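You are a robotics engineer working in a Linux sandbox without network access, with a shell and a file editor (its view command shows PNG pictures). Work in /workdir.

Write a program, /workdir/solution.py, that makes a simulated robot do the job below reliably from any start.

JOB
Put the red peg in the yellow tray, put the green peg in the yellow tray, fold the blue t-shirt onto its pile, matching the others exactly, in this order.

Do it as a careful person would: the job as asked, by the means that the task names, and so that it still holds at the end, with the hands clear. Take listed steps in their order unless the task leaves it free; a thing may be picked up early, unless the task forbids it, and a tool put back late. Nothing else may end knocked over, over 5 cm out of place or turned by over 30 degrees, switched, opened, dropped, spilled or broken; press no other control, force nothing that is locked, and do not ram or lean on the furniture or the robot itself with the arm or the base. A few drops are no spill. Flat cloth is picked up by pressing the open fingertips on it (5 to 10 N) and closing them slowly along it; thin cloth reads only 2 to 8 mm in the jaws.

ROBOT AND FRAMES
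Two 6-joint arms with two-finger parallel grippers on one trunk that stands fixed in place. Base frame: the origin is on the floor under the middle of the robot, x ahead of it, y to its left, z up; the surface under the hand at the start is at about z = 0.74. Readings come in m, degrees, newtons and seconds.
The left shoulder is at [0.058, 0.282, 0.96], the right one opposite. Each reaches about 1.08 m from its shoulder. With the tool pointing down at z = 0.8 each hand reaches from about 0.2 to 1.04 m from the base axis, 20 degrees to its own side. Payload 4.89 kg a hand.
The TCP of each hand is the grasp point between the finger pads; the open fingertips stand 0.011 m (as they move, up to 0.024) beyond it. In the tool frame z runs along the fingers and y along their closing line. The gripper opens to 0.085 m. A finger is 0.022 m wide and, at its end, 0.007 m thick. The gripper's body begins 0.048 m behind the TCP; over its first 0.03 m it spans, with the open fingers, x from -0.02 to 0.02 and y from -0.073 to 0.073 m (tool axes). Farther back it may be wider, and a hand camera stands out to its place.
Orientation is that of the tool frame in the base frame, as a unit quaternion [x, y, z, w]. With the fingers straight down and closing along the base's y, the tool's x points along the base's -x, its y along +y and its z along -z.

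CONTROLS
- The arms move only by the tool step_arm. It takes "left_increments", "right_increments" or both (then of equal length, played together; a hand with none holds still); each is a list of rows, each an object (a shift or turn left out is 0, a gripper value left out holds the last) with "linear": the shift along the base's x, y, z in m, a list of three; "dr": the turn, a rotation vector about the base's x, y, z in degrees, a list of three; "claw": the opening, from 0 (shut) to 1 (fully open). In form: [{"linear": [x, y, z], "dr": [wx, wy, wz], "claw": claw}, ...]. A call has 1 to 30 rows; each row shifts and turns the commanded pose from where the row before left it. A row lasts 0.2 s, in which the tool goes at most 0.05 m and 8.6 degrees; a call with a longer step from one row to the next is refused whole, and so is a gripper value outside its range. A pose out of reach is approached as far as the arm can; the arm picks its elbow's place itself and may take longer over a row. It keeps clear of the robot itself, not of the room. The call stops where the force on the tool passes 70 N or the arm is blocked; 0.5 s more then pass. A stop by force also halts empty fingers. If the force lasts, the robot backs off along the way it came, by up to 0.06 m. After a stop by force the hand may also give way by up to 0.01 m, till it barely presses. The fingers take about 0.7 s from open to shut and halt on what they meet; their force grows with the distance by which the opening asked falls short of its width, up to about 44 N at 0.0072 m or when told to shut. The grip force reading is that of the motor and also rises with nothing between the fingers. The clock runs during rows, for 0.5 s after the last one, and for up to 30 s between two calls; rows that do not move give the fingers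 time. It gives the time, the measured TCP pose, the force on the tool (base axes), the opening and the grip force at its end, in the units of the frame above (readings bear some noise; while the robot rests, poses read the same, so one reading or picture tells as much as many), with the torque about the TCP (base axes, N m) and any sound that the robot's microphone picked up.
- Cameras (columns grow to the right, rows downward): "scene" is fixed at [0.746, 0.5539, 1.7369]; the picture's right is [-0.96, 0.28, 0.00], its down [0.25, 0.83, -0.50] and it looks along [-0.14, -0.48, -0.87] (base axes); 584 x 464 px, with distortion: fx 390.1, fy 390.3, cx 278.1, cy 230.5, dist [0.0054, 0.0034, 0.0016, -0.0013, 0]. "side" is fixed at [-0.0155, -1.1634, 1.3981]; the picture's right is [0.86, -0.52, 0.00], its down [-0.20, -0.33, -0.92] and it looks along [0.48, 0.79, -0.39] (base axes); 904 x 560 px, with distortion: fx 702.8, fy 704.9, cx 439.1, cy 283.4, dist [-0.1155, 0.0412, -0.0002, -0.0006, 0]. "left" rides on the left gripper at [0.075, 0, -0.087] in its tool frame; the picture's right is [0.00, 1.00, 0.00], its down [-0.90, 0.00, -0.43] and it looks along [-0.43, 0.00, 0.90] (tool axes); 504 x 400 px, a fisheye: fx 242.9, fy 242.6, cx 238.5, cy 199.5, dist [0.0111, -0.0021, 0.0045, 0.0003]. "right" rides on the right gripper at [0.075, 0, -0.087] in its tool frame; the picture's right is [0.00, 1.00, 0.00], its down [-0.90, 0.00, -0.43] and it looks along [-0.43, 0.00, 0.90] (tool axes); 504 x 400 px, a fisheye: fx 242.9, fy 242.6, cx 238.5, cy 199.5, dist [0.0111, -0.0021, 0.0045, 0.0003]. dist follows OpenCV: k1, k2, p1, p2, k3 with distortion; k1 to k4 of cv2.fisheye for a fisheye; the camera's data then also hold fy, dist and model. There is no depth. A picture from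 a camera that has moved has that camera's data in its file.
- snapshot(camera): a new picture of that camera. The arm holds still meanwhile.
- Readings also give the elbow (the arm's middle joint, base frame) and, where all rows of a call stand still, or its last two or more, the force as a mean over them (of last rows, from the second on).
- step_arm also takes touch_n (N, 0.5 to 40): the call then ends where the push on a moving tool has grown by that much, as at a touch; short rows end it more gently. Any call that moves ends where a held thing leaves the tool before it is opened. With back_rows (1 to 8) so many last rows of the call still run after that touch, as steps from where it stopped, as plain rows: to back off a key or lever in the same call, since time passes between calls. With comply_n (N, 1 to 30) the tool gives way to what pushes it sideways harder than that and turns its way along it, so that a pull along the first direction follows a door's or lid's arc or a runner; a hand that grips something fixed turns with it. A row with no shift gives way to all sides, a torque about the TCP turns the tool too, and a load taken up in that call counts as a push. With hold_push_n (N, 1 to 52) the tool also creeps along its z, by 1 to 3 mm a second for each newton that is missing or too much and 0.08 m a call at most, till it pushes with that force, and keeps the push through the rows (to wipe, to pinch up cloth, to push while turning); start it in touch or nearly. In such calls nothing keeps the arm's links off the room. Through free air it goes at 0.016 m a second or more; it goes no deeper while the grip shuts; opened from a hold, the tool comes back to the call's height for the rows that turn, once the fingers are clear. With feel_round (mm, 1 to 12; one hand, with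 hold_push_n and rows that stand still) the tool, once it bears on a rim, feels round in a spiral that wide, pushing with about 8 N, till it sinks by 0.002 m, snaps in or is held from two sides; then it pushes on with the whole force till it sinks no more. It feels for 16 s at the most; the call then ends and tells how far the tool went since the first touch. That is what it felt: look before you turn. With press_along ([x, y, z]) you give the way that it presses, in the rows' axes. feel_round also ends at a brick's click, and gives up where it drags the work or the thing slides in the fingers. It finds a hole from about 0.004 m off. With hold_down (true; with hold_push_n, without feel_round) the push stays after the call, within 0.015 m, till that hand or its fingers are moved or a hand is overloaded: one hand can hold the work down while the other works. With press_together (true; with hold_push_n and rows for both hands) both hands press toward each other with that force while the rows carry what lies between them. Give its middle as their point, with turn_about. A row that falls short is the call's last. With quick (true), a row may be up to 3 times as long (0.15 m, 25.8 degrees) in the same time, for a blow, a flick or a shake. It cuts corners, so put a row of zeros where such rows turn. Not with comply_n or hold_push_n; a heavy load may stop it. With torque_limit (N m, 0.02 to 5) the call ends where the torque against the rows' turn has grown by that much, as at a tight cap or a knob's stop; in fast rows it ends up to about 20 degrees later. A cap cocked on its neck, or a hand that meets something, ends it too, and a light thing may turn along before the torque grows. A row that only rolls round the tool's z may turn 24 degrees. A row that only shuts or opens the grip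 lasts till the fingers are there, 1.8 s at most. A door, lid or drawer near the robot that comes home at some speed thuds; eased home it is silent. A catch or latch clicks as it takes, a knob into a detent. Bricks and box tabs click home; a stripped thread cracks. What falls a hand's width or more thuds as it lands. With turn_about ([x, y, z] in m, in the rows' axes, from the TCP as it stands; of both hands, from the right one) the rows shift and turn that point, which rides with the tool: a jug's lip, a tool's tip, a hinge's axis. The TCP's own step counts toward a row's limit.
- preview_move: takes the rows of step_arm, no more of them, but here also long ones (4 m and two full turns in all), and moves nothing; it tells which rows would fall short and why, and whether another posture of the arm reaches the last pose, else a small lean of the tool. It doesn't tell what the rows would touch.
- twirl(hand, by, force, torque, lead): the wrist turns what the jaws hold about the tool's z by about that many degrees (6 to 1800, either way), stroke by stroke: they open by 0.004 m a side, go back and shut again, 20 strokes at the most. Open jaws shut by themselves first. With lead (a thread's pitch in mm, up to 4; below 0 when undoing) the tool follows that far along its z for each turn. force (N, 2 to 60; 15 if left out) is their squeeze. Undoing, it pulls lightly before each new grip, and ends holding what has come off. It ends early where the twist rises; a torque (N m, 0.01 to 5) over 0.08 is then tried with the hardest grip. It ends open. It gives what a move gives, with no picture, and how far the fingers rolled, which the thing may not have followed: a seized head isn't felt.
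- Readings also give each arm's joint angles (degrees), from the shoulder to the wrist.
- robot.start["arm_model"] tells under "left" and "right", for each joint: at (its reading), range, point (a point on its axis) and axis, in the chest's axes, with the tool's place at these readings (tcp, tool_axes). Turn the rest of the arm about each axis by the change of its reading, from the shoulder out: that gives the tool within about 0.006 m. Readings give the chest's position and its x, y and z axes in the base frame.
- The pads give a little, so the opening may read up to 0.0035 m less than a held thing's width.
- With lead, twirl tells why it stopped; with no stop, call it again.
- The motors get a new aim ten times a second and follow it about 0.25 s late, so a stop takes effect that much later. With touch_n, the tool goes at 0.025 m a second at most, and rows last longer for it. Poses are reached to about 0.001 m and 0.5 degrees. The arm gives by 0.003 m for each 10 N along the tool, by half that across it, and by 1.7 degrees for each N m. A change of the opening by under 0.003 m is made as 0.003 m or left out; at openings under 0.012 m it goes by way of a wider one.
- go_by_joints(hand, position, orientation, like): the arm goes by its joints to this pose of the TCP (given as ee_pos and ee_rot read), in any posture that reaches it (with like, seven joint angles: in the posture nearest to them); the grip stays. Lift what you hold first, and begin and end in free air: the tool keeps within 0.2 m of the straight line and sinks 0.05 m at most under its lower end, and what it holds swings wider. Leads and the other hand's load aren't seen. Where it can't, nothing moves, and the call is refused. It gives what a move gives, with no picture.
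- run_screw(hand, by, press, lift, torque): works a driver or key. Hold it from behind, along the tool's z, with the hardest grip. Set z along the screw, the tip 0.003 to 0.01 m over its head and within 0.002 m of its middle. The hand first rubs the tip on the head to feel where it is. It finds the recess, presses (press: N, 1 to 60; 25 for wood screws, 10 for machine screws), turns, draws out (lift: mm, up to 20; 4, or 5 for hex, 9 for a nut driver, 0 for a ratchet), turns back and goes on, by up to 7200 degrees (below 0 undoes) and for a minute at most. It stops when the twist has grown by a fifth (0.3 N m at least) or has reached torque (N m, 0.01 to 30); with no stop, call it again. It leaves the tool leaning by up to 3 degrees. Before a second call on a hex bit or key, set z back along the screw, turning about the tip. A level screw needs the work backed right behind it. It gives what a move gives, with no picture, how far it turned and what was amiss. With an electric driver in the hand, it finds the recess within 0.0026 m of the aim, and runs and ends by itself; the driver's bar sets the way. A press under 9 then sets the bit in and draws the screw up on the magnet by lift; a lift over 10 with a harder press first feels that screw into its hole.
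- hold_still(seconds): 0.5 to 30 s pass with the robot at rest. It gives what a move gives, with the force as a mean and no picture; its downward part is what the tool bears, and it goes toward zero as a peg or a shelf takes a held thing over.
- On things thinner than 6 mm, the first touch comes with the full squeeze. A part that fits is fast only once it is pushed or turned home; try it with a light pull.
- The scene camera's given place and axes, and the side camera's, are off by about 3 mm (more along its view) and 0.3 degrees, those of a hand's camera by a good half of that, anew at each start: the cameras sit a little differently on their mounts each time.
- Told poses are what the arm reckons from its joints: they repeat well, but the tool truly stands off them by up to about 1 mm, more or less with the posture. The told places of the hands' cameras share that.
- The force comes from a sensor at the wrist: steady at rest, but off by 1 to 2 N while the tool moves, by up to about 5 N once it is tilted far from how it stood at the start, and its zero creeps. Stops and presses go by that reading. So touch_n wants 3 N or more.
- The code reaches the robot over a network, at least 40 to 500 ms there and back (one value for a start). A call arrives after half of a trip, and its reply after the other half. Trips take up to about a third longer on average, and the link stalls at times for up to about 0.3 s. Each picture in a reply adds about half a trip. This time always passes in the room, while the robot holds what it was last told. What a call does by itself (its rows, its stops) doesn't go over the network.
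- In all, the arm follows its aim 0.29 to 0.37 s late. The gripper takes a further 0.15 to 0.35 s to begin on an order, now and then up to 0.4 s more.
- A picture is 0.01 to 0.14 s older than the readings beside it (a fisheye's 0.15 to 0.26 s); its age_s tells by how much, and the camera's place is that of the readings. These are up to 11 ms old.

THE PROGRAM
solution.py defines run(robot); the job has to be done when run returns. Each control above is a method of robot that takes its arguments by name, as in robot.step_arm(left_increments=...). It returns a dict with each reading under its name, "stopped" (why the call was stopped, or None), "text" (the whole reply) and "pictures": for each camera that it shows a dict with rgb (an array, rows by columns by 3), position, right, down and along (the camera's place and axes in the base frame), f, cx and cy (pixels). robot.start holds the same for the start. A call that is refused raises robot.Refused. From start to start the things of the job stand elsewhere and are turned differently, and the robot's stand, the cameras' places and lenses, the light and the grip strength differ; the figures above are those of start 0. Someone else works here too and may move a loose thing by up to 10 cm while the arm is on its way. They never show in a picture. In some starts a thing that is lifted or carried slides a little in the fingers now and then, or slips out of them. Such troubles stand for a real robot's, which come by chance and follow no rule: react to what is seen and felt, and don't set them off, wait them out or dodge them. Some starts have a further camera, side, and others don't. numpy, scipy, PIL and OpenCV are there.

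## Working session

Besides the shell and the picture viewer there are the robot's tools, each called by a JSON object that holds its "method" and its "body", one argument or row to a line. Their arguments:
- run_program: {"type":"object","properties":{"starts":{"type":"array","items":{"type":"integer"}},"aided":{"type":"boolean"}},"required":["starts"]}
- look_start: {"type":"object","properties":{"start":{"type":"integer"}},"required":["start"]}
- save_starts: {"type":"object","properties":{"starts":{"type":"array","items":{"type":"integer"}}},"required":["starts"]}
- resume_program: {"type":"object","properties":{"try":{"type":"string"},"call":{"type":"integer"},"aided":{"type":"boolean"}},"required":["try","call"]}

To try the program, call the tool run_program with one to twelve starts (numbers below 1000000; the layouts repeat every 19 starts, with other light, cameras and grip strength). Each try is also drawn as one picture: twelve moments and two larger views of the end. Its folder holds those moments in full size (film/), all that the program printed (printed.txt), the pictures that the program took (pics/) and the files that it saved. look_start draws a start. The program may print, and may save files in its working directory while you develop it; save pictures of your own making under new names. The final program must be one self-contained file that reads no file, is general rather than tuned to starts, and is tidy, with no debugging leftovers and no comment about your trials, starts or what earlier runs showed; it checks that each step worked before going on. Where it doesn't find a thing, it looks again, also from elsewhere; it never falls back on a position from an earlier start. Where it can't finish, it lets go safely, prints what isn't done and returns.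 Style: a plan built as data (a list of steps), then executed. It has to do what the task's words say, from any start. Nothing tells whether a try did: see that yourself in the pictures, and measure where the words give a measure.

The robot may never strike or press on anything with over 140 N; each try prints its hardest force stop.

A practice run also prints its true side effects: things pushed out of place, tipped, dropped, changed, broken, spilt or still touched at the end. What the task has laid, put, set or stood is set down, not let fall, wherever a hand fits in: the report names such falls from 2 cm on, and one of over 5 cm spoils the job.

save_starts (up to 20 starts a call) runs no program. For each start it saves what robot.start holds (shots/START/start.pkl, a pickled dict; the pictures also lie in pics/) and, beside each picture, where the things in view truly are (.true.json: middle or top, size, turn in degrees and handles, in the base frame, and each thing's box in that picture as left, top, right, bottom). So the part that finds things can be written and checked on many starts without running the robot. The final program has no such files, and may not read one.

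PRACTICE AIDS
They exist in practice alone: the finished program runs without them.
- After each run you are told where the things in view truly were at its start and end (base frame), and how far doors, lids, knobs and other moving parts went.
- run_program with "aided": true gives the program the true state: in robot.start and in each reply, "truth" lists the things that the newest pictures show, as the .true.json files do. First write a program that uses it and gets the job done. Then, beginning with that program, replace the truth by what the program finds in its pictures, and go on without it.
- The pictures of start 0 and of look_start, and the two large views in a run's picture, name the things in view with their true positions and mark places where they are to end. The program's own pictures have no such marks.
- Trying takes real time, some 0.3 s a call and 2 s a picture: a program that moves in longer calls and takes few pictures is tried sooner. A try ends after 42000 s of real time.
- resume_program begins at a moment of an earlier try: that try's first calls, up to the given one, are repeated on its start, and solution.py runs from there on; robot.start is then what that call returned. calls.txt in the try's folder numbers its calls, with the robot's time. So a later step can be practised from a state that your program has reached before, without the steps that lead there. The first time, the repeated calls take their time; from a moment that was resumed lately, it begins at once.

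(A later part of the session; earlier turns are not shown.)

```bash
cd /workdir; cat dev/p1_base.py dev/p2_see.py
```

```text
"""Put two pegs in a tray, then fold a t-shirt onto its pile.

Lengths are in metres and angles in degrees, all in the base frame. A heading
is an angle about the vertical, counted from the x axis.
"""
from collections import namedtuple

import cv2
import numpy as np
from scipy.ndimage import map_coordinates
from scipy.optimize import minimize
from scipy.spatial.transform import Rotation
from scipy.stats import theilslopes

HANDS = ("left", "right")
TABLE = 0.74
TIPS = 0.024  # how far the nearly shut fingertips stand beyond the TCP
OPENING = 0.085
MOST_LEAN = 76.0
ROW_SHIFT, ROW_TURN, CALL_ROWS = 0.049, 8.5, 30


class Unfinished(Exception):
    """A step could not be completed."""


def expect(condition, flaw):
    if not condition or INJECT(flaw):  # dev
        raise Unfinished(flaw)  # dev
    if not condition:
        raise Unfinished(flaw)


# ---------------------------------------------------------------- geometry

def way(heading):
    return np.array([np.cos(np.radians(heading)), np.sin(np.radians(heading))])


def heading_of(vector):
    return float(np.degrees(np.arctan2(vector[1], vector[0])))


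def wrap(angle, period=360.0):
    return (angle + period / 2) % period - period / 2


def at(point, z):
    return np.array([point[0], point[1], z])


def length(vector):
    return float(np.linalg.norm(vector))


class Frame:
    """Level axes at a point: the first along a heading, the second to its left."""

    def __init__(self, origin, heading):
        self.origin, self.heading = np.array(origin[:2], float), heading
        self.axes = np.array([way(heading), way(heading + 90)])

    def point(self, along, left=0.0):
        return self.origin + np.array([along, left]) @ self.axes

    def local(self, points):
        return (np.asarray(points) - self.origin) @ self.axes.T


def tool(yaw=0.0, lean=0.0, toward=0.0):
    """Fingers down and closing across the heading yaw, their tips leaned toward a heading."""
    tilt = Rotation.from_rotvec(np.radians(lean) * np.append(way(toward - 90), 0))
    return tilt * Rotation.from_euler("z", yaw, degrees=True) * Rotation.from_quat([0, 1, 0, 0])


def arm_base(hand):
    return np.array([0.06, 0.42 if hand == "left" else -0.42, 0.96])


def reaches(hand, pos, rot, spare=0.022):
    """Whether upper arm and forearm span the way to this tool pose with this much to spare."""
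    fingers = rot.apply([0, 0, 1])
    wrist = pos - 0.242 * fingers - arm_base(hand)
    swing = np.degrees(np.arcsin(min(0.134 / length(wrist[:2]), 1)))
    plane = heading_of(wrist) + (swing if hand == "left" else -swing)
    link = np.cross(fingers, np.append(way(plane + 90), 0))
    forearm_end = wrist - 0.1 * link / length(link)
    return np.hypot(forearm_end[:2] @ way(plane), forearm_end[2]) <= 0.817 - spare


def longest_lean(hand, pos):
    """The lean, and the heading of it, with which the hand reaches farthest toward pos."""
    offset = pos - arm_base(hand)
    return min(70 + heading_of((length(offset[:2]), offset[2])), MOST_LEAN), heading_of(offset)


def leaned(hand, pos, yaw, lean=0.0, toward=0.0, spare=0.022, beyond=0.0):
    """The given tool orientation, leaned outward as far as the arm needs to bring a point this far
    beyond the TCP to pos, or None."""
    most, outward = longest_lean(hand, pos)
    for share in np.linspace(0, 1, 39):
        total = (1 - share) * lean * way(toward) + share * most * way(outward)
        rot = tool(yaw, length(total), heading_of(total))
        if reaches(hand, pos - beyond * rot.apply([0, 0, 1]), rot, spare):
            return rot
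    return None


# ---------------------------------------------------------------- motion

Aim = namedtuple("Aim", "pos rot claw", defaults=(None, None, None))


def claw(width):
    return min(width / OPENING, 1.0)


class Arms:
    """Moves the hands through aims and keeps track of their commanded poses."""

    def __init__(self, robot):
        self.robot = robot
        self.reading = robot.start
        self.pos, self.rot, self.missed = {}, {}, 0.0
        self.take_readings()

    def take_readings(self):
        for hand in HANDS:
            self.pos[hand] = np.array(self.reading[hand + "_ee_pos"])
            self.rot[hand] = Rotation.from_quat(self.reading[hand + "_ee_rot"])

    def width(self, hand):
        return self.reading[hand + "_grip_width"]

    def squeeze(self, hand):
        return self.reading[hand + "_finger_force"]

    def force(self, hand):
        return np.array(self.reading[hand + "_ft_force"])

    def move(self, paths, step=ROW_SHIFT, **options):
        """Take the hands through their lists of aims, in step. True if they arrived."""
        swivel = ROW_TURN * max(step / ROW_SHIFT, 1)
        if step > ROW_SHIFT:
            options["quick"] = True
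        rows = {hand: [] for hand in paths}
        pos, rot = dict(self.pos), dict(self.rot)
        for aims in zip(*paths.values()):
            legs = {}
            for hand, aim in zip(paths, aims):
                shift = np.zeros(3) if aim.pos is None else aim.pos - pos[hand]
                turn = Rotation.identity() if aim.rot is None else aim.rot * rot[hand].inv()
                pos[hand], rot[hand] = pos[hand] + shift, turn * rot[hand]
                legs[hand] = shift, turn.as_rotvec(degrees=True), aim.claw
            count = max(1, *(int(np.ceil(max(length(shift) / step, length(turn) / swivel)))
                             for shift, turn, _ in legs.values()))
            for hand, (shift, turn, opening) in legs.items():
                row = {"linear": (shift / count).tolist(), "dr": (turn / count).tolist()}
                rows[hand] += [row if opening is None else {**row, "claw": opening}] * count
        for first in range(0, len(next(iter(rows.values()))), CALL_ROWS):
            wall = time.time()  # dev
            self.reading = self.robot.step_arm(
                **{hand + "_increments": rows[hand][first:first + CALL_ROWS] for hand in paths}, **options)
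            log_call(self.reading, wall, len(rows[hand]))  # dev
            if self.reading["stopped"]:
                break
        self.missed = max(length(pos[hand] - self.reading[hand + "_ee_pos"]) for hand in paths)
        if self.reading["stopped"] or self.missed > 0.012:
            log("   SHORT", round(self.missed, 3), " / ".join(l for l in self.reading["text"].splitlines() if "short" in l or "joints allow" in l or "reach" in l)[:400])  # dev
            self.take_readings()
            return False
        self.pos, self.rot = pos, rot
        return True

    def go(self, hand, *aims, **options):
        return self.move({hand: aims}, **options)

    def picture(self, camera):
        reply = self.robot.snapshot(camera=camera)
        log_snap(reply, camera)  # dev
        return reply["pictures"][camera]


# ---------------------------------------------------------------- seeing

def fisheye_pixels(picture, points):
    """Where points show in a hand camera, and which of them the open gripper leaves in view."""
    offset = points - np.asarray(picture["position"], np.float32)
    right, down, along = (offset @ np.asarray(picture[axis], np.float32) for axis in ("right", "down", "along"))
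    off_axis = np.hypot(right, down)
    angle = np.arctan2(off_axis, along)
    scale = angle * (1 + angle ** 2 * np.polyval(picture["dist"][::-1], angle ** 2)) / np.maximum(off_axis, 1e-6)
    right, down = right * scale, down * scale
    column, row = right * picture["f"] + picture["cx"], down * picture["fy"] + picture["cy"]
    clear = (down < 0.12) | ((np.abs(right) < 0.3) & (down < 0.5))
    inside = (angle < 1.0) & (row > 1) & (column > 1) & (column < picture["rgb"].shape[1] - 2)
    return column.astype(np.float32), row.astype(np.float32), clear & inside


class Top:
    """Hand camera pictures drawn onto the level plane z, each spot from the nearest camera."""

    def __init__(self, pictures, z, low=(0.15, -1.0), high=(1.3, 1.0), cell=0.0025):
        self.low, self.cell = np.array(low, float), cell
        x, y = np.meshgrid(*(np.arange(a, b, cell, dtype=np.float32) for a, b in zip(low, high)), indexing="ij")
        self.xy = np.dstack([x, y])
        spots = np.dstack([x, y, np.full_like(x, z)])
        rgb = np.zeros(spots.shape, np.uint8)
        nearest = np.full(x.shape, np.inf)
        for picture in pictures:
            column, row, clear = fisheye_pixels(picture, spots)
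            distance = np.hypot(x - picture["position"][0], y - picture["position"][1])
            better = clear & (distance < nearest)
            rgb[better] = cv2.remap(np.ascontiguousarray(picture["rgb"]), column, row, cv2.INTER_LINEAR)[better]
            nearest[better] = distance[better]
        self.rgb, self.seen = rgb, np.isfinite(nearest)
        red, green, blue = cv2.split(cv2.GaussianBlur(rgb.astype(np.float32), (0, 0), 0.7) + 4)
        lit = self.seen & (red + green + blue > 60)
        self.colour = {
            "blue": lit & (blue > 1.6 * red) & (blue > 1.2 * green),
            "red": lit & (green < 0.6 * red) & (blue < 0.7 * red),
            "green": lit & (green > 1.15 * red) & (green > 1.25 * blue),
            "yellow": lit & (blue < 0.33 * green) & (green > 0.65 * red) & (green < 1.1 * red),
            "wood": lit & (red > 1.3 * blue) & (green > 0.65 * red) & (green < 1.02 * red),
        }
        self.cloth = filled(self.colour["blue"])

    @classmethod
    def around(cls, pictures, z, point, radius, cell=0.001):
        return cls(pictures, z, np.asarray(point[:2]) - radius, np.asarray(point[:2]) + radius, cell)

    def patches(self, mask, least_area):
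        """The connected parts of a mask that are large enough, largest first."""
        _, labels, stats, _ = cv2.connectedComponentsWithStats(mask.astype(np.uint8))
        areas = stats[1:, cv2.CC_STAT_AREA] * self.cell ** 2
        return [labels == index + 1 for index in np.argsort(-areas) if areas[index] >= least_area]

    def grown(self, mask, margin):
        return self.distance_to(mask) <= margin

    def distance_to(self, mask):
        return cv2.distanceTransform((~mask).astype(np.uint8), cv2.DIST_L2, 5) * self.cell

    def outline(self, mask):
        contours, _ = cv2.findContours(mask.astype(np.uint8), cv2.RETR_EXTERNAL, cv2.CHAIN_APPROX_NONE)
        return self.low + self.cell * max(contours, key=len)[:, 0, ::-1]

    def sample(self, image, points):
        index = np.round((np.asarray(points) - self.low) / self.cell).astype(int)
        index = np.clip(index, 0, np.array(image.shape[:2]) - 1)
        return image[index[..., 0], index[..., 1]]

    def prints(self):
        """The printed patches on cloth: holes in the blue that are mostly white."""
        white = self.rgb.min(axis=2) > 1.8 * np.median(self.rgb[self.colour["blue"]][:, 0]) + 20
        holes = self.grown(self.cloth & ~self.colour["blue"], 0.012) & self.cloth
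        return [part for part in self.patches(holes, 0.004) if white[part].mean() > 0.08]


def filled(mask):
    contours, _ = cv2.findContours(mask.astype(np.uint8), cv2.RETR_EXTERNAL, cv2.CHAIN_APPROX_SIMPLE)
    return cv2.drawContours(np.zeros(mask.shape, np.uint8), contours, -1, 1, cv2.FILLED) > 0


class Box(Frame):
    """A rectangle: a frame at its middle and its size along the frame's axes."""

    def __init__(self, origin, heading, size):
        super().__init__(origin, heading)
        self.size = np.array(size, float)

    @classmethod
    def around(cls, points, heading):
        frame = Frame(points[0], heading)
        local = frame.local(points)
        low, high = local.min(axis=0), local.max(axis=0)
        return cls(frame.point(*(low + high) / 2), heading, high - low)

    @classmethod
    def tightest(cls, points):
        """The smallest rectangle around the points, its first axis along its longer side."""
        _, (first, second), angle = cv2.minAreaRect(np.float32(points) * 1000)
        return cls.around(points, wrap(angle if first >= second else angle + 90, 180))

    def holds(self, points, margin=0.0):
        return (np.abs(self.local(points)) <= self.size / 2 + margin).all(axis=-1)

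    def __repr__(self): return f"Box({self.origin.round(4).tolist()}, {self.heading:.1f}, {self.size.round(4).tolist()})"  # dev


Table = namedtuple("Table", "near far left right")


def find_table(top):
    parts = top.patches(top.colour["wood"] | top.colour["yellow"] | top.cloth, 0.3)
    if not parts:
        return None
    x, y = top.xy[parts[0]].T
    return Table(*np.percentile(x, [0.2, 99.9]), *np.percentile(y, [99.9, 0.1]))


def find_tray(top):
    for part in top.patches(top.colour["yellow"] & ~top.cloth, 0.004):
        if top.seen[top.grown(part, 0.004)].all():
            return Box.tightest(top.xy[part])
    return None


def find_peg(top, colour, table):
    mask = top.colour[colour] & (top.xy[..., 1] < table.left) & (top.xy[..., 1] > table.right)
    for printed in top.prints() if top.cloth.any() else ():
        mask &= ~printed
    for part in top.patches(top.grown(mask, 0.003), 0.0004):
        points = top.xy[part & mask]
        peg = Box.around(points, wrap(heading_of(np.linalg.eigh(np.cov(points.T))[1][:, 1]), 180))
        if 0.025 < peg.size[0] < 0.11 and peg.size[1] < 0.045:
            return peg
    return None


def find_pile(top):
    """The folded shirts: a printed blue rectangle. Its first axis points to the collar."""
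    for part in top.patches(top.cloth, 0.05):
        pile = Box.tightest(top.xy[part])
        marks = [top.xy[printed].mean(axis=0) for printed in top.prints() if part[printed].all()]
        if marks and part.sum() * top.cell ** 2 > 0.88 * pile.size.prod():
            toward_print = pile.local(marks[0])[0] > 0
            return Box(pile.origin, wrap(pile.heading + 180 * toward_print), pile.size)
    return None
```

```bash
cd /workdir; grep -v '     T ' runs/031_start16/log.txt | cut -c1-220 | sed -n 1,200p; ls runs/031_start16 runs/031_start16/pics | head -80
```

```text
V {}
STAGE survey
1 [overview<search<survey] t=2.2 rows=7 wall=5 stop=None | l [0.57, 0.25, 1.329] F [-0.2, 0.0, -0.2] w 0.0853 ff 0.0 | r [0.571, -0.33, 1.33] F [0.2, 0.1, -0.2] w 0.0853 ff 0.0
2 snap left
3 snap right
survey [ 0.397  1.155  0.64  -0.948] Box([0.8812, -0.545], -90.0, [0.145, 0.1225]) Box([0.6115, -0.5771], 3.1, [0.3508, 0.2778])
STAGE pegs
4 [overview<search<put_peg_in_tray] t=3.7 rows=1 wall=3 stop=None | l [0.57, 0.25, 1.33] F [0.0, 0.2, 0.0] w 0.0853 ff 0.1 | r [0.57, -0.33, 1.33] F [0.2, 0.3, -0.1] w 0.0853 ff 0.0
5 snap left
6 snap right
7 [aim_at_peg<take_peg<put_peg_in_tray] t=9.0 rows=16 wall=12 stop=None | l [0.57, 0.25, 1.33] F [-0.2, -0.1, 0.2] w 0.0853 ff 0.1 | r [0.658, 0.267, 0.91] F [-0.6, -0.2, -0.5] w 0.0853 ff 0.0
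8 snap right
   peg red Box([0.6571, 0.2669], -7.7, [0.0664, 0.019]) -> Box([0.6575, 0.2704], -5.6, [0.0775, 0.0224])
9 [take_peg<put_peg_in_tray<<lambda>] t=11.2 rows=2 wall=5 stop=None | l [0.57, 0.25, 1.33] F [-0.4, -0.1, 0.3] w 0.0853 ff 0.1 | r [0.654, 0.271, 0.813] F [-0.1, -0.2, -0.5] w 0.0463 ff 0.0
10 [take_peg<put_peg_in_tray<<lambda>] t=13.8 rows=1 wall=6 stop=None | l [0.57, 0.25, 1.33] F [-0.2, -0.1, 0.3] w 0.0853 ff 0.0 | r [0.654, 0.27, 0.768] F [0.1, -0.5, -1.2] w 0.0463 ff 0.0
11 [take_peg<put_peg_in_tray<<lambda>] t=15.3 rows=1 wall=5 stop=None | l [0.57, 0.25, 1.33] F [-0.2, 0.0, 0.2] w 0.0853 ff 0.0 | r [0.654, 0.27, 0.768] F [-0.1, -0.4, -0.7] w 0.0172 ff 42.7
12 [carry_peg<lay_peg_in_tray<put_peg_in_tray] t=22.3 rows=27 wall=23 stop=None | l [0.57, 0.25, 1.33] F [-0.5, 0.0, 0.3] w 0.0853 ff 0.3 | r [0.899, -0.406, 0.842] F [-0.4, 0.0, -0.6] w 0.0172 ff 42.9
13 [tray_in_place<lay_peg_in_tray<put_peg_in_tray] t=25.1 rows=6 wall=8 stop=None | l [0.57, 0.25, 1.33] F [-0.2, -0.1, 0.0] w 0.0853 ff 0.0 | r [0.944, -0.545, 0.811] F [-0.2, -0.3, -0.6] w 0.0172 ff 43.0
14 snap right
   tray Box([0.8812, -0.5463], -90.0, [0.1475, 0.1225]) -> [(Box([0.8812, -0.5382], -90.0, [0.136, 0.116]), np.float64(1.0))]
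15 [carry_peg<put_peg_down<lay_peg_in_tray] t=27.1 rows=4 wall=5 stop=stopped in row 4 (right hand): the held thing left the tool; the commanded pose is now the measured one | l [0.57, 0.25, 1.33] F [0.3, 0.2, 0.3] w 0.0
   SHORT 0.001 right joints allow a turn about the tool's z of: [190.0, -150.0]
16 [let_go<put_peg_down<lay_peg_in_tray] t=28.4 rows=1 wall=3 stop=None | l [0.57, 0.25, 1.33] F [0.2, 0.2, 0.5] w 0.0853 ff 0.1 | r [0.879, -0.569, 0.811] F [0.3, -0.1, -0.5] w 0.012 ff 0.0
17 [let_go<put_peg_down<lay_peg_in_tray] t=29.9 rows=4 wall=3 stop=None | l [0.57, 0.25, 1.33] F [-0.2, -0.3, 0.3] w 0.0853 ff 0.1 | r [0.868, -0.568, 0.93] F [-0.2, 0.2, -0.1] w 0.0853 ff 0.1
18 [overview<search<put_peg_in_tray] t=33.1 rows=12 wall=6 stop=None | l [0.57, 0.25, 1.33] F [0.1, -0.6, 0.0] w 0.0853 ff 0.0 | r [0.569, -0.331, 1.329] F [0.5, 0.0, 0.1] w 0.0853 ff 0.0
19 snap left
20 snap right
STAGE pegs
21 [overview<search<put_peg_in_tray] t=34.5 rows=1 wall=3 stop=None | l [0.57, 0.25, 1.33] F [0.0, 0.0, -0.3] w 0.0853 ff 0.0 | r [0.569, -0.33, 1.329] F [0.1, 0.1, -0.3] w 0.0853 ff 0.0
22 snap left
23 snap right
24 [aim_at_peg<take_peg<put_peg_in_tray] t=37.9 rows=11 wall=6 stop=None | l [0.844, 0.31, 0.91] F [0.0, -0.6, 0.1] w 0.0853 ff 0.1 | r [0.569, -0.331, 1.33] F [-0.3, 0.0, 0.3] w 0.0853 ff 0.1
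25 snap left
   peg green Box([0.8453, 0.3101], 49.9, [0.0678, 0.0199]) -> Box([0.8498, 0.3138], 48.5, [0.0753, 0.0215])
26 [take_peg<put_peg_in_tray<<lambda>] t=39.4 rows=3 wall=3 stop=None | l [0.849, 0.314, 0.812] F [-0.4, -0.3, 0.5] w 0.0463 ff 0.0 | r [0.569, -0.33, 1.33] F [0.0, 0.0, 0.2] w 0.0853 ff 0.0
27 [take_peg<put_peg_in_tray<<lambda>] t=41.9 rows=1 wall=4 stop=None | l [0.849, 0.314, 0.767] F [-0.7, -0.1, 0.2] w 0.0463 ff 0.1 | r [0.569, -0.33, 1.329] F [-0.2, 0.1, 0.1] w 0.0853 ff 0.0
28 [take_peg<put_peg_in_tray<<lambda>] t=43.5 rows=1 wall=4 stop=None | l [0.849, 0.314, 0.767] F [-0.3, -0.1, 0.5] w 0.0177 ff 43.2 | r [0.569, -0.33, 1.329] F [-0.1, -0.1, 0.0] w 0.0853 ff 0.1
   spot [0.85749977 0.025     ] 29.161250322487838
29 [carry_peg<put_peg_down<pass_peg_on] t=46.5 rows=11 wall=8 stop=None | l [0.857, 0.025, 0.795] F [0.0, -0.3, 0.7] w 0.0177 ff 42.9 | r [0.569, -0.331, 1.329] F [0.1, 0.2, 0.1] w 0.0853 ff 0.1
30 [put_peg_down<pass_peg_on<put_peg_in_tray] t=48.8 rows=1 wall=6 stop=stopped in row 1 (left hand): the force on the tool changed by as much as was asked; the commanded pose now lies on the row's line, as far along as 
   SHORT 0.002 left joints allow a turn about the tool's z of: [220.0, -120.0]
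31 [let_go<put_peg_down<pass_peg_on] t=49.9 rows=1 wall=3 stop=None | l [0.858, 0.026, 0.767] F [-0.6, -0.3, 0.4] w 0.0299 ff 0.0 | r [0.569, -0.33, 1.329] F [-0.5, 0.0, 0.4] w 0.0853 ff 0.1
32 [let_go<put_peg_down<pass_peg_on] t=51.9 rows=6 wall=4 stop=None | l [0.857, 0.026, 0.93] F [0.5, -0.5, 0.1] w 0.0853 ff 0.2 | r [0.57, -0.33, 1.329] F [0.3, 0.0, -0.2] w 0.0853 ff 0.1
33 [overview<search<put_peg_in_tray] t=55.9 rows=12 wall=8 stop=None | l [0.569, 0.25, 1.329] F [0.2, -0.4, 0.1] w 0.0853 ff 0.0 | r [0.57, -0.332, 1.33] F [-0.1, 0.4, -0.1] w 0.0853 ff 0.1
34 snap left
35 snap right
36 [overview<search<put_peg_in_tray] t=57.9 rows=3 wall=4 stop=None | l [0.65, 0.129, 1.328] F [-0.5, -0.6, -0.1] w 0.0853 ff 0.0 | r [0.65, -0.452, 1.33] F [0.5, -0.3, -0.6] w 0.0853 ff 0.1
37 snap left
38 snap right
39 [aim_at_peg<take_peg<put_peg_in_tray] t=62.8 rows=14 wall=9 stop=None | l [0.649, 0.129, 1.329] F [-0.1, -0.5, 0.4] w 0.0853 ff 0.1 | r [0.854, 0.018, 0.911] F [0.1, -0.2, -0.6] w 0.0853 ff 0.0
40 snap right
   peg green Box([0.8542, 0.0207], 29.6, [0.0663, 0.0223]) -> Box([0.8592, 0.0275], 28.8, [0.0775, 0.022])
41 [take_peg<put_peg_in_tray<<lambda>] t=65.0 rows=2 wall=3 stop=None | l [0.649, 0.129, 1.329] F [-0.5, -0.4, 0.2] w 0.0853 ff 0.1 | r [0.857, 0.025, 0.815] F [-0.4, -0.5, -0.3] w 0.0463 ff 0.0
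42 [take_peg<put_peg_in_tray<<lambda>] t=67.5 rows=1 wall=4 stop=None | l [0.649, 0.129, 1.329] F [-0.1, -0.3, 0.1] w 0.0853 ff 0.1 | r [0.856, 0.025, 0.769] F [-0.9, -0.3, -0.9] w 0.046 ff 0.0
43 [take_peg<put_peg_in_tray<<lambda>] t=69.7 rows=1 wall=4 stop=None | l [0.649, 0.129, 1.329] F [-0.3, -0.7, 0.2] w 0.0853 ff 0.1 | r [0.856, 0.025, 0.77] F [-0.1, 0.0, 0.8] w 0.0177 ff 42.7
44 [carry_peg<lay_peg_in_tray<put_peg_in_tray] t=74.7 rows=17 wall=11 stop=None | l [0.649, 0.13, 1.329] F [-0.3, -0.5, 0.6] w 0.0853 ff 0.1 | r [0.897, -0.402, 0.812] F [-0.1, -0.2, -0.9] w 0.0177 ff 43.0
45 [tray_in_place<lay_peg_in_tray<put_peg_in_tray] t=76.5 rows=5 wall=5 stop=None | l [0.649, 0.129, 1.329] F [-0.3, -0.8, 0.9] w 0.0853 ff 0.1 | r [0.942, -0.542, 0.812] F [-0.2, 0.1, -0.5] w 0.0177 ff 43.6
46 snap right
   tray Box([0.88, -0.5413], -90.0, [0.1275, 0.12]) -> [(Box([0.881, -0.5392], -90.0, [0.136, 0.114]), np.float64(1.0))]
47 [carry_peg<put_peg_down<lay_peg_in_tray] t=79.1 rows=4 wall=7 stop=None | l [0.649, 0.13, 1.329] F [-0.2, -1.0, 0.5] w 0.0853 ff 0.1 | r [0.878, -0.518, 0.812] F [-0.4, -0.4, -0.8] w 0.0177 ff 42.7
48 [put_peg_down<lay_peg_in_tray<put_peg_in_tray] t=81.6 rows=1 wall=8 stop=stopped in row 1 (right hand): the force on the tool changed by as much as was asked; the commanded pose now lies on the row's line, as far alon
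   SHORT 0.003 right joints allow a turn about the tool's z of: [190.0, -150.0]
49 [let_go<put_peg_down<lay_peg_in_tray] t=83.0 rows=1 wall=4 stop=None | l [0.649, 0.13, 1.329] F [-0.5, -0.8, -0.1] w 0.0853 ff 0.1 | r [0.877, -0.518, 0.773] F [-0.5, -0.6, -0.3] w 0.0291 ff 0.1
50 [let_go<put_peg_down<lay_peg_in_tray] t=85.1 rows=4 wall=5 stop=None | l [0.649, 0.13, 1.329] F [-0.6, -0.1, -0.1] w 0.0853 ff 0.0 | r [0.866, -0.518, 0.93] F [0.2, 0.0, 0.1] w 0.0853 ff 0.2
51 [overview<search<put_peg_in_tray] t=88.2 rows=11 wall=7 stop=None | l [0.57, 0.25, 1.33] F [-0.2, -0.2, 0.3] w 0.0853 ff 0.1 | r [0.57, -0.33, 1.331] F [-0.8, -0.1, 0.3] w 0.0853 ff 0.0
52 snap left
53 snap right
STAGE spread_shirt
54 [overview<search<look_at_shirt] t=89.8 rows=2 wall=3 stop=None | l [0.6, 0.301, 1.331] F [-0.1, 0.0, 0.4] w 0.0853 ff 0.1 | r [0.601, -0.28, 1.33] F [-0.1, -0.6, -0.1] w 0.0853 ff 0.2
55 snap left
56 snap right
   spread 0.145 0.573
   heap [ 0.772 -0.144] 1.0 0.53
   grip left [0.701 0.07  0.762] [1. 0. 0.]
   grip right [ 0.74  -0.288  0.762] [1. 0. 0.]
57 [carry<take_cloth<open_heap] t=94.3 rows=13 wall=8 stop=None | l [0.7, 0.07, 0.802] F [-0.3, -0.6, 0.8] w 0.0452 ff 0.0 | r [0.741, -0.289, 0.802] F [0.4, 0.0, 0.1] w 0.0452 ff 0.0
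58 [carry<take_cloth<open_heap] t=95.7 rows=3 wall=20 stop=None | l [0.701, 0.07, 0.764] F [-1.1, 0.1, 5.1] w 0.0455 ff 0.4 | r [0.741, -0.289, 0.765] F [-1.4, -0.3, 6.4] w 0.0455 ff 0.7
59 [take_cloth<open_heap<spread_shirt] t=98.7 rows=8 wall=101 stop=None | l [0.701, 0.069, 0.767] F [-1.5, -3.0, 7.3] w 0.0039 ff 9.9 | r [0.741, -0.288, 0.767] F [-0.8, 2.9, 6.8] w 0.0044 ff 5.6
60 [take_cloth<open_heap<spread_shirt] t=100.6 rows=6 wall=72 stop=None | l [0.701, 0.069, 0.767] F [0.8, -3.9, 5.9] w 0.0029 ff 42.8 | r [0.742, -0.288, 0.767] F [-2.1, 2.0, 7.3] w 0.0031 ff 42.7
61 [carry<open_heap<spread_shirt] t=107.3 rows=32 wall=182 stop=None | l [0.853, 0.162, 1.058] F [-1.1, -0.7, -0.2] w 0.0029 ff 42.7 | r [0.895, -0.141, 1.089] F [-1.0, -1.0, -1.1] w 0.0031 ff 43.3
62 [carry<open_heap<spread_shirt] t=109.4 rows=32 wall=44 stop=None | l [0.917, 0.168, 0.993] F [-0.5, -0.3, -0.5] w 0.0029 ff 42.8 | r [0.959, -0.134, 1.023] F [-0.9, -1.1, -1.8] w 0.0031 ff 42.7
63 [release<open_heap<spread_shirt] t=111.3 rows=3 wall=35 stop=None | l [0.917, 0.168, 0.993] F [-0.4, -0.6, -0.2] w 0.0029 ff 42.5 | r [0.928, -0.142, 1.09] F [-0.6, -1.3, -1.7] w 0.04 ff 0.0
64 [open_heap<spread_shirt] t=114.5 rows=8 wall=61 stop=None | l [0.917, 0.168, 0.993] F [-0.8, -0.7, -0.1] w 0.0029 ff 42.4 | r [0.594, -0.027, 1.081] F [-0.2, -0.6, -0.2] w 0.0853 ff 0.1
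65 snap right
   grip right [0.566 0.145 0.762] [6. 0. 0.]
66 [carry<take_cloth<open_heap] t=117.1 rows=8 wall=48 stop=None | l [0.917, 0.168, 0.993] F [-0.8, -0.2, -0.4] w 0.0029 ff 42.7 | r [0.567, 0.146, 0.802] F [-0.1, 0.2, 0.0] w 0.0452 ff 0.0
67 [carry<take_cloth<open_heap] t=118.4 rows=3 wall=29 stop=None | l [0.917, 0.168, 0.993] F [-0.7, -0.2, -0.9] w 0.0029 ff 42.6 | r [0.567, 0.146, 0.766] F [-0.5, -0.5, 7.6] w 0.0455 ff 0.9
68 [take_cloth<open_heap<spread_shirt] t=121.5 rows=8 wall=73 stop=None | l [0.917, 0.168, 0.993] F [-0.6, 0.2, -0.6] w 0.0029 ff 42.9 | r [0.567, 0.146, 0.768] F [-1.0, -0.5, 7.5] w 0.0044 ff 42.7
69 [carry<hang_and_lay<lay_flat] t=126.2 rows=20 wall=163 stop=None | l [0.98, 0.341, 1.325] F [-2.3, -0.5, -1.8] w 0.0029 ff 42.8 | r [0.98, -0.204, 1.323] F [-1.8, -1.8, -3.9] w 0.0039 ff 42.7
70 [pull_taut<hang_and_lay<lay_flat] t=128.6 rows=16 wall=65 stop=stopped in row 9 (right hand): the force on the tool changed by as much as was asked; the commanded pose now lies on the row's line, as far along as the t
   SHORT 0.037 right joints allow a turn about the tool's z of: [260.0, -90.0]
   taut 0.56 of 0.6
71 [carry<hang_and_lay<lay_flat] t=134.1 rows=24 wall=176 stop=None | l [0.396, 0.34, 0.772] F [0.2, -2.8, 0.7] w 0.0029 ff 43.0 | r [0.396, -0.218, 0.771] F [0.5, 1.7, 0.4] w 0.0036 ff 42.9
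72 [release<hang_and_lay<lay_flat] t=136.9 rows=3 wall=97 stop=None | l [0.398, 0.341, 0.84] F [-0.1, -0.4, 0.6] w 0.0408 ff 0.2 | r [0.396, -0.218, 0.841] F [0.0, -0.2, -0.4] w 0.0395 ff 0.1
STAGE check_flat
73 [overview<search<look_at_shirt] t=139.9 rows=11 wall=46 stop=None | l [0.6, 0.301, 1.329] F [-0.3, 0.0, 0.1] w 0.0853 ff 0.1 | r [0.599, -0.281, 1.33] F [-0.5, 0.0, -0.2] w 0.0853 ff 0.0
74 snap left
75 snap right
   flat [0.602 0.38 ] 86.9 0.96 side 85.7 [-0.639 -0.233] 0.292 [0.5860539  0.16334666]
STAGE fold_first_side
   grip left [0.752 0.334 0.762] [87.  0.  0.]
   grip right [ 0.719 -0.239  0.762] [87.  0.  0.]
76 [carry<take_cloth<fold_first_side] t=143.6 rows=12 wall=8 stop=None | l [0.752, 0.335, 0.801] F [-0.4, -0.2, 0.7] w 0.0452 ff 0.1 | r [0.718, -0.24, 0.802] F [0.0, 0.1, -0.1] w 0.0452 ff 0.1
77 [carry<take_cloth<fold_first_side] t=144.9 rows=3 wall=28 stop=None | l [0.752, 0.335, 0.764] F [-1.7, -0.1, 7.6] w 0.0455 ff 0.6 | r [0.718, -0.24, 0.766] F [-0.5, 0.0, 8.8] w 0.0455 ff 1.6
78 [take_cloth<fold_first_side] t=147.9 rows=8 wall=144 stop=None | l [0.752, 0.335, 0.766] F [-0.3, -1.7, 7.4] w 0.0052 ff 17.5 | r [0.718, -0.24, 0.768] F [-1.6, 0.3, 7.3] w 0.0036 ff 7.8
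79 [take_cloth<fold_first_side] t=149.8 rows=6 wall=100 stop=None | l [0.752, 0.335, 0.766] F [-0.2, -1.5, 7.1] w 0.0039 ff 42.4 | r [0.718, -0.24, 0.769] F [-1.0, 0.4, 6.5] w 0.0023 ff 42.1
80 [carry<hang_and_lay<fold_first_side] t=153.6 rows=15 wall=111 stop=None | l [0.964, 0.378, 1.277] F [-1.6, -1.5, -1.7] w 0.0036 ff 42.8 | r [0.962, -0.234, 1.278] F [-1.5, -0.7, -3.6] w 0.0021 ff 43.2
81 [carry<hang_and_lay<fold_first_side] t=158.7 rows=22 wall=91 stop=None | l [0.423, 0.378, 0.775] F [0.5, -1.6, 0.6] w 0.0036 ff 43.0 | r [0.421, -0.231, 0.775] F [-0.1, 0.1, -1.3] w 0.0021 ff 43.1
82 [release<hang_and_lay<fold_first_side] t=160.6 rows=3 wall=27 stop=None | l [0.415, 0.378, 0.843] F [-0.2, -0.5, 0.1] w 0.0395 ff 0.1 | r [0.414, -0.231, 0.844] F [-0.5, -0.7, -1.0] w 0.04 ff 0.0
STAGE check_first_fold
83 [overview<search<look_at_shirt] t=163.6 rows=11 wall=4 stop=None | l [0.599, 0.3, 1.33] F [-0.5, -0.2, 0.3] w 0.0848 ff 0.0 | r [0.597, -0.281, 1.331] F [-0.5, 0.0, 0.0] w 0.0853 ff 0.1
84 snap left
85 snap right
   one side [0.546 0.41 ] 86.8 0.97 fold 91.1 [-0.011 -0.147] sleeve [-0.277 -0.17 ] corner [-0.554 -0.15 ] 0.264
   SETBACK check the first fold the second side does not lie open
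STAGE spread_shirt
86 [overview<search<look_at_shirt] t=165.0 rows=1 wall=2 stop=None | l [0.601, 0.3, 1.329] F [0.0, -0.3, 0.8] w 0.0848 ff 0.1 | r [0.601, -0.28, 1.33] F [-0.5, -0.6, -0.1] w 0.0853 ff 0.0
87 snap left
88 snap right
   spread 0.265 0.68
   turn over [0.549 0.41 ] 86.6 0.97 [0.759 0.329] [ 0.836 -0.128]
   grip left [0.759 0.329 0.762] [87.  0.  0.]
   grip right [ 0.836 -0.128  0.762] [110.   0.   0.]
89 [carry<take_cloth<turn_over] t=169.9 rows=14 wall=7 stop=None | l [0.759, 0.33, 0.801] F [-0.2, -0.4, 0.6] w 0.0447 ff 0.0 | r [0.836, -0.128, 0.802] F [0.0, 0.3, 0.0] w 0.0452 ff 0.1
90 [carry<take_cloth<turn_over] t=171.2 rows=3 wall=17 stop=None | l [0.76, 0.33, 0.764] F [-1.1, -0.2, 6.4] w 0.0452 ff 1.1 | r [0.836, -0.128, 0.765] F [-2.0, -0.4, 6.3] w 0.0455 ff 1.0
91 [take_cloth<turn_over<spread_shirt] t=173.5 rows=8 wall=69 stop=None | l [0.76, 0.33, 0.767] F [-0.8, -0.6, 6.0] w 0.0052 ff 5.4 | r [0.837, -0.128, 0.767] F [-2.2, -0.5, 8.5] w 0.0031 ff 42.9
92 [take_cloth<turn_over<spread_shirt] t=175.5 rows=6 wall=68 stop=None | l [0.76, 0.33, 0.767] F [-1.3, -0.9, 6.6] w 0.0031 ff 41.7 | r [0.837, -0.128, 0.767] F [-2.1, -0.3, 8.6] w 0.0031 ff 43.1
93 [carry<hang_and_lay<lay_flat] t=179.2 rows=15 wall=106 stop=None | l [0.98, 0.343, 1.323] F [-2.5, -0.4, -1.6] w 0.0031 ff 41.4 | r [0.98, -0.204, 1.322] F [-1.2, -2.4, -4.5] w 0.0031 ff 42.4
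94 [pull_taut<hang_and_lay<lay_flat] t=183.3 rows=16 wall=89 stop=stopped in row 16 (right hand): the force on the tool changed by as much as was asked; the commanded pose now lies on the row's line, as far along as the 
   SHORT 0.005 right joints allow a turn about the tool's z of: [260.0, -90.0]
   taut 0.594 of 0.6
95 [carry<hang_and_lay<lay_flat] t=188.9 rows=24 wall=130 stop=None | l [0.396, 0.34, 0.772] F [0.7, -2.9, 1.0] w 0.0031 ff 41.2 | r [0.398, -0.252, 0.772] F [1.1, 2.3, 3.7] w 0.0031 ff 42.7
96 [release<hang_and_lay<lay_flat] t=191.3 rows=3 wall=50 stop=None | l [0.396, 0.341, 0.841] F [-0.5, -0.4, 0.1] w 0.04 ff 0.2 | r [0.398, -0.253, 0.841] F [-0.1, 0.1, -0.1] w 0.04 ff 0.0
STAGE check_flat
97 [overview<search<look_at_shirt] t=194.3 rows=11 wall=33 stop=None | l [0.6, 0.301, 1.33] F [-0.4, -0.4, 0.3] w 0.0853 ff 0.0 | r [0.601, -0.282, 1.331] F [0.3, 0.1, -0.1] w 0.0853 ff 0.0
98 snap left
99 snap right
   flat [0.582 0.38 ] 83.4 0.83 side 98.8 [-0.545 -0.295] 0.262 [0.6037979  0.19886707]
   SETBACK check that it lies flat the shirt does not lie flat
STAGE spread_shirt
100 [overview<search<look_at_shirt] t=195.8 rows=1 wall=3 stop=None | l [0.6, 0.3, 1.33] F [-0.4, -0.4, 0.6] w 0.0853 ff 0.0 | r [0.599, -0.28, 1.33] F [0.1, -0.2, -0.2] w 0.0853 ff 0.0
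101 snap left
102 snap right
   spread 0.262 0.655
   turn over [0.58  0.379] 83.7 0.84 [0.786 0.288] [ 0.777 -0.176]
   grip left [0.786 0.288 0.762] [84.  0.  0.]
   grip right [ 0.777 -0.176  0.762] [99.  0.  0.]
103 [carry<take_cloth<turn_over] t=199.7 rows=13 wall=6 stop=None | l [0.786, 0.289, 0.802] F [-0.5, -0.1, 0.3] w 0.0452 ff 0.0 | r [0.776, -0.176, 0.801] F [-0.3, -0.5, -0.1] w 0.0452 ff 0.1
104 [carry<take_cloth<turn_over] t=201.1 rows=3 wall=16 stop=None | l [0.786, 0.289, 0.764] F [-0.1, -0.6, 5.4] w 0.0455 ff 0.9 | r [0.776, -0.177, 0.765] F [0.2, 0.8, 6.2] w 0.0452 ff 0.3
105 [take_cloth<turn_over<spread_shirt] t=203.4 rows=8 wall=60 stop=None | l [0.786, 0.289, 0.766] F [-0.6, -0.2, 6.8] w 0.0039 ff 8.4 | r [0.776, -0.176, 0.768] F [-1.2, -0.4, 6.1] w 0.0047 ff 8.6
106 [take_cloth<turn_over<spread_shirt] t=205.3 rows=6 wall=55 stop=None | l [0.786, 0.288, 0.766] F [-0.7, -0.1, 7.1] w 0.0031 ff 43.0 | r [0.776, -0.177, 0.768] F [-0.2, 0.7, 5.4] w 0.0036 ff 42.7
107 [carry<hang_and_lay<lay_flat] t=209.1 rows=15 wall=183 stop=None | l [0.979, 0.342, 1.324] F [-2.3, -0.8, -1.8] w 0.0031 ff 42.8 | r [0.978, -0.204, 1.322] F [-1.7, -2.6, -4.3] w 0.0036 ff 42.8
108 [pull_taut<hang_and_lay<lay_flat] t=213.1 rows=16 wall=84 stop=stopped in row 16 (right hand): the force on the tool changed by as much as was asked; the commanded pose now lies on the row's line, as far along as the
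   SHORT 0.006 right joints allow a turn about the tool's z of: [260.0, -90.0]
   taut 0.593 of 0.6
109 [carry<hang_and_lay<lay_flat] t=218.6 rows=24 wall=156 stop=None | l [0.396, 0.34, 0.772] F [0.0, -2.7, 1.1] w 0.0029 ff 43.1 | r [0.398, -0.25, 0.772] F [0.1, 2.3, 2.1] w 0.0031 ff 43.1
110 [release<hang_and_lay<lay_flat] t=221.4 rows=3 wall=86 stop=None | l [0.397, 0.341, 0.841] F [0.0, -0.6, -0.1] w 0.04 ff 0.0 | r [0.399, -0.251, 0.841] F [-0.6, -0.5, 0.2] w 0.0403 ff 0.0
STAGE check_flat
111 [overview<search<look_at_shirt] t=224.3 rows=11 wall=36 stop=None | l [0.599, 0.301, 1.33] F [-0.1, -0.6, 0.0] w 0.0853 ff 0.0 | r [0.601, -0.28, 1.33] F [-0.1, 0.2, 0.2] w 0.0853 ff 0.0
112 snap left
113 snap right
   flat [0.58  0.365] 81.4 0.77 side 96.9 [-0.564 -0.316] 0.263 None
   SETBACK check that it lies flat the shirt lies face down
STAGE spread_shirt
114 [overview<search<look_at_shirt] t=225.8 rows=1 wall=3 stop=None | l [0.6, 0.301, 1.33] F [-0.3, -0.8, 0.3] w 0.0853 ff 0.1 | r [0.6, -0.28, 1.329] F [-0.4, 0.0, -0.1] w 0.0853 ff 0.0
115 snap left
116 snap right
   spread 0.263 0.665
   turn over [0.584 0.364] 82.1 0.76 [0.779 0.269] [ 0.776 -0.211]
   grip left [0.779 0.269 0.762] [82.  0.  0.]
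   grip right [ 0.776 -0.211  0.762] [98.  0.  0.]
117 [carry<take_cloth<turn_over] t=230.4 rows=13 wall=11 stop=None | l [0.779, 0.269, 0.802] F [-0.1, -0.5, 0.3] w 0.0452 ff 0.1 | r [0.775, -0.212, 0.801] F [-0.1, 0.1, 0.1] w 0.0452 ff 0.1
118 [carry<take_cloth<turn_over] t=231.8 rows=3 wall=22 stop=None | l [0.779, 0.27, 0.764] F [-0.8, -0.1, 6.2] w 0.0455 ff 0.9 | r [0.775, -0.212, 0.765] F [-1.4, 0.6, 7.9] w 0.0455 ff 0.8
119 [take_cloth<turn_over<spread_shirt] t=234.7 rows=8 wall=99 stop=None | l [0.779, 0.269, 0.766] F [-1.6, -0.4, 7.4] w 0.0031 ff 43.1 | r [0.775, -0.212, 0.768] F [-0.2, 1.4, 6.4] w 0.0057 ff 6.5
120 [take_cloth<turn_over<spread_shirt] t=236.7 rows=6 wall=78 stop=None | l [0.779, 0.269, 0.766] F [-1.4, -0.5, 7.2] w 0.0031 ff 43.1 | r [0.775, -0.212, 0.768] F [-0.8, 0.3, 6.4] w 0.0039 ff 39.8
121 [carry<hang_and_lay<lay_flat] t=240.6 rows=15 wall=163 stop=None | l [0.98, 0.343, 1.323] F [-2.5, -0.8, -1.8] w 0.0031 ff 42.8 | r [0.978, -0.206, 1.322] F [-1.7, -2.4, -4.0] w 0.0036 ff 39.0
122 [pull_taut<hang_and_lay<lay_flat] t=245.0 rows=16 wall=130 stop=stopped in row 16 (right hand): the force on the tool changed by as much as was asked; the commanded pose now lies on the row's line, as far along as th
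   SHORT 0.002 right joints allow a turn about the tool's z of: [260.0, -90.0]
   taut 0.599 of 0.6
123 [carry<hang_and_lay<lay_flat] t=250.5 rows=24 wall=170 stop=None | l [0.396, 0.341, 0.772] F [0.4, -3.4, 1.6] w 0.0031 ff 43.2 | r [0.398, -0.257, 0.773] F [0.6, 2.6, 2.6] w 0.0036 ff 39.4
124 [release<hang_and_lay<lay_flat] t=252.9 rows=3 wall=95 stop=None | l [0.396, 0.34, 0.841] F [0.0, -0.4, 0.0] w 0.0403 ff 0.0 | r [0.398, -0.257, 0.842] F [-0.4, 0.1, -0.6] w 0.0403 ff 0.2
STAGE check_flat
125 [overview<search<look_at_shirt] t=256.7 rows=11 wall=80 stop=None | l [0.599, 0.301, 1.332] F [-0.3, -1.0, 0.6] w 0.0848 ff 0.0 | r [0.6, -0.282, 1.331] F [-0.3, 0.0, -0.3] w 0.0853 ff 0.1
126 snap left
127 snap right
   flat [0.575 0.377] 84.0 0.86 side 98.1 [-0.561 -0.298] 0.263 [0.6114921  0.19410022]
   SETBACK check that it lies flat the shirt does not lie flat
STAGE spread_shirt
128 [overview<search<look_at_shirt] t=258.1 rows=1 wall=4 stop=None | l [0.599, 0.3, 1.33] F [-0.5, -0.3, 0.5] w 0.0848 ff 0.0 | r [0.6, -0.28, 1.33] F [-0.3, -0.3, 0.3] w 0.0853 ff 0.1
129 snap left
130 snap right
   spread 0.263 0.655
   turn over [0.575 0.376] 84.1 0.86 [0.774 0.288] [ 0.779 -0.194]
   grip left [0.774 0.288 0.762] [84.  0.  0.]
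   grip right [ 0.779 -0.194  0.762] [99.  0.  0.]
131 [carry<take_cloth<turn_over] t=262.1 rows=13 wall=12 stop=None | l [0.774, 0.288, 0.8] F [-0.1, -0.2, 0.5] w 0.0447 ff 0.0 | r [0.778, -0.194, 0.801] F [-0.1, -0.2, -0.1] w 0.0452 ff 0.1
132 [carry<take_cloth<turn_over] t=263.4 rows=3 wall=30 stop=None | l [0.774, 0.288, 0.764] F [-1.0, -0.1, 7.3] w 0.0452 ff 1.2 | r [0.779, -0.194, 0.765] F [-1.6, -0.5, 5.7] w 0.0455 ff 0.5
133 [take_cloth<turn_over<spread_shirt] t=266.4 rows=8 wall=128 stop=None | l [0.774, 0.288, 0.767] F [0.3, -0.9, 6.3] w 0.0031 ff 43.0 | r [0.78, -0.194, 0.767] F [-2.0, -0.6, 7.8] w 0.0031 ff 34.7
134 [carry<hang_and_lay<lay_flat] t=270.1 rows=15 wall=134 stop=None | l [0.98, 0.341, 1.323] F [-2.1, -0.7, -1.6] w 0.0031 ff 43.4 | r [0.98, -0.204, 1.322] F [-1.7, -2.3, -4.3] w 0.0029 ff 33.5
135 [pull_taut<hang_and_lay<lay_flat] t=273.9 rows=16 wall=112 stop=stopped in row 16 (right hand): the force on the tool changed by as much as was asked; the commanded pose now lies on the row's line, as far along as th
runs/031_start16:
calls.txt
film
film.png
log.txt
pics
printed.txt
solution.py

runs/031_start16/pics:
000_left.json
000_left.png
000_right.json
000_right.png
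000_scene.json
000_scene.png
000_side.json
000_side.png
002_left.json
002_left.png
003_right.json
003_right.png
005_left.json
005_left.png
006_right.json
006_right.png
009_right.json
009_right.png
017_right.json
017_right.png
023_left.json
023_left.png
024_right.json
024_right.png
027_left.json
027_left.png
028_right.json
028_right.png
030_left.json
030_left.png
042_left.json
042_left.png
043_right.json
043_right.png
045_left.json
045_left.png
046_right.json
046_right.png
049_right.json
049_right.png
057_right.json
057_right.png
065_left.json
065_left.png
066_right.json
066_right.png
068_left.json
068_left.png
069_right.json
069_right.png
082_right.json
082_right.png
094_left.json
094_left.png
095_right.json
095_right.png
107_left.json
107_left.png
108_right.json
108_right.png
110_left.json
110_left.png
111_right.json
111_right.png
124_left.json
124_left.png
125_right.json
125_right.png
127_left.json
127_left.png
```

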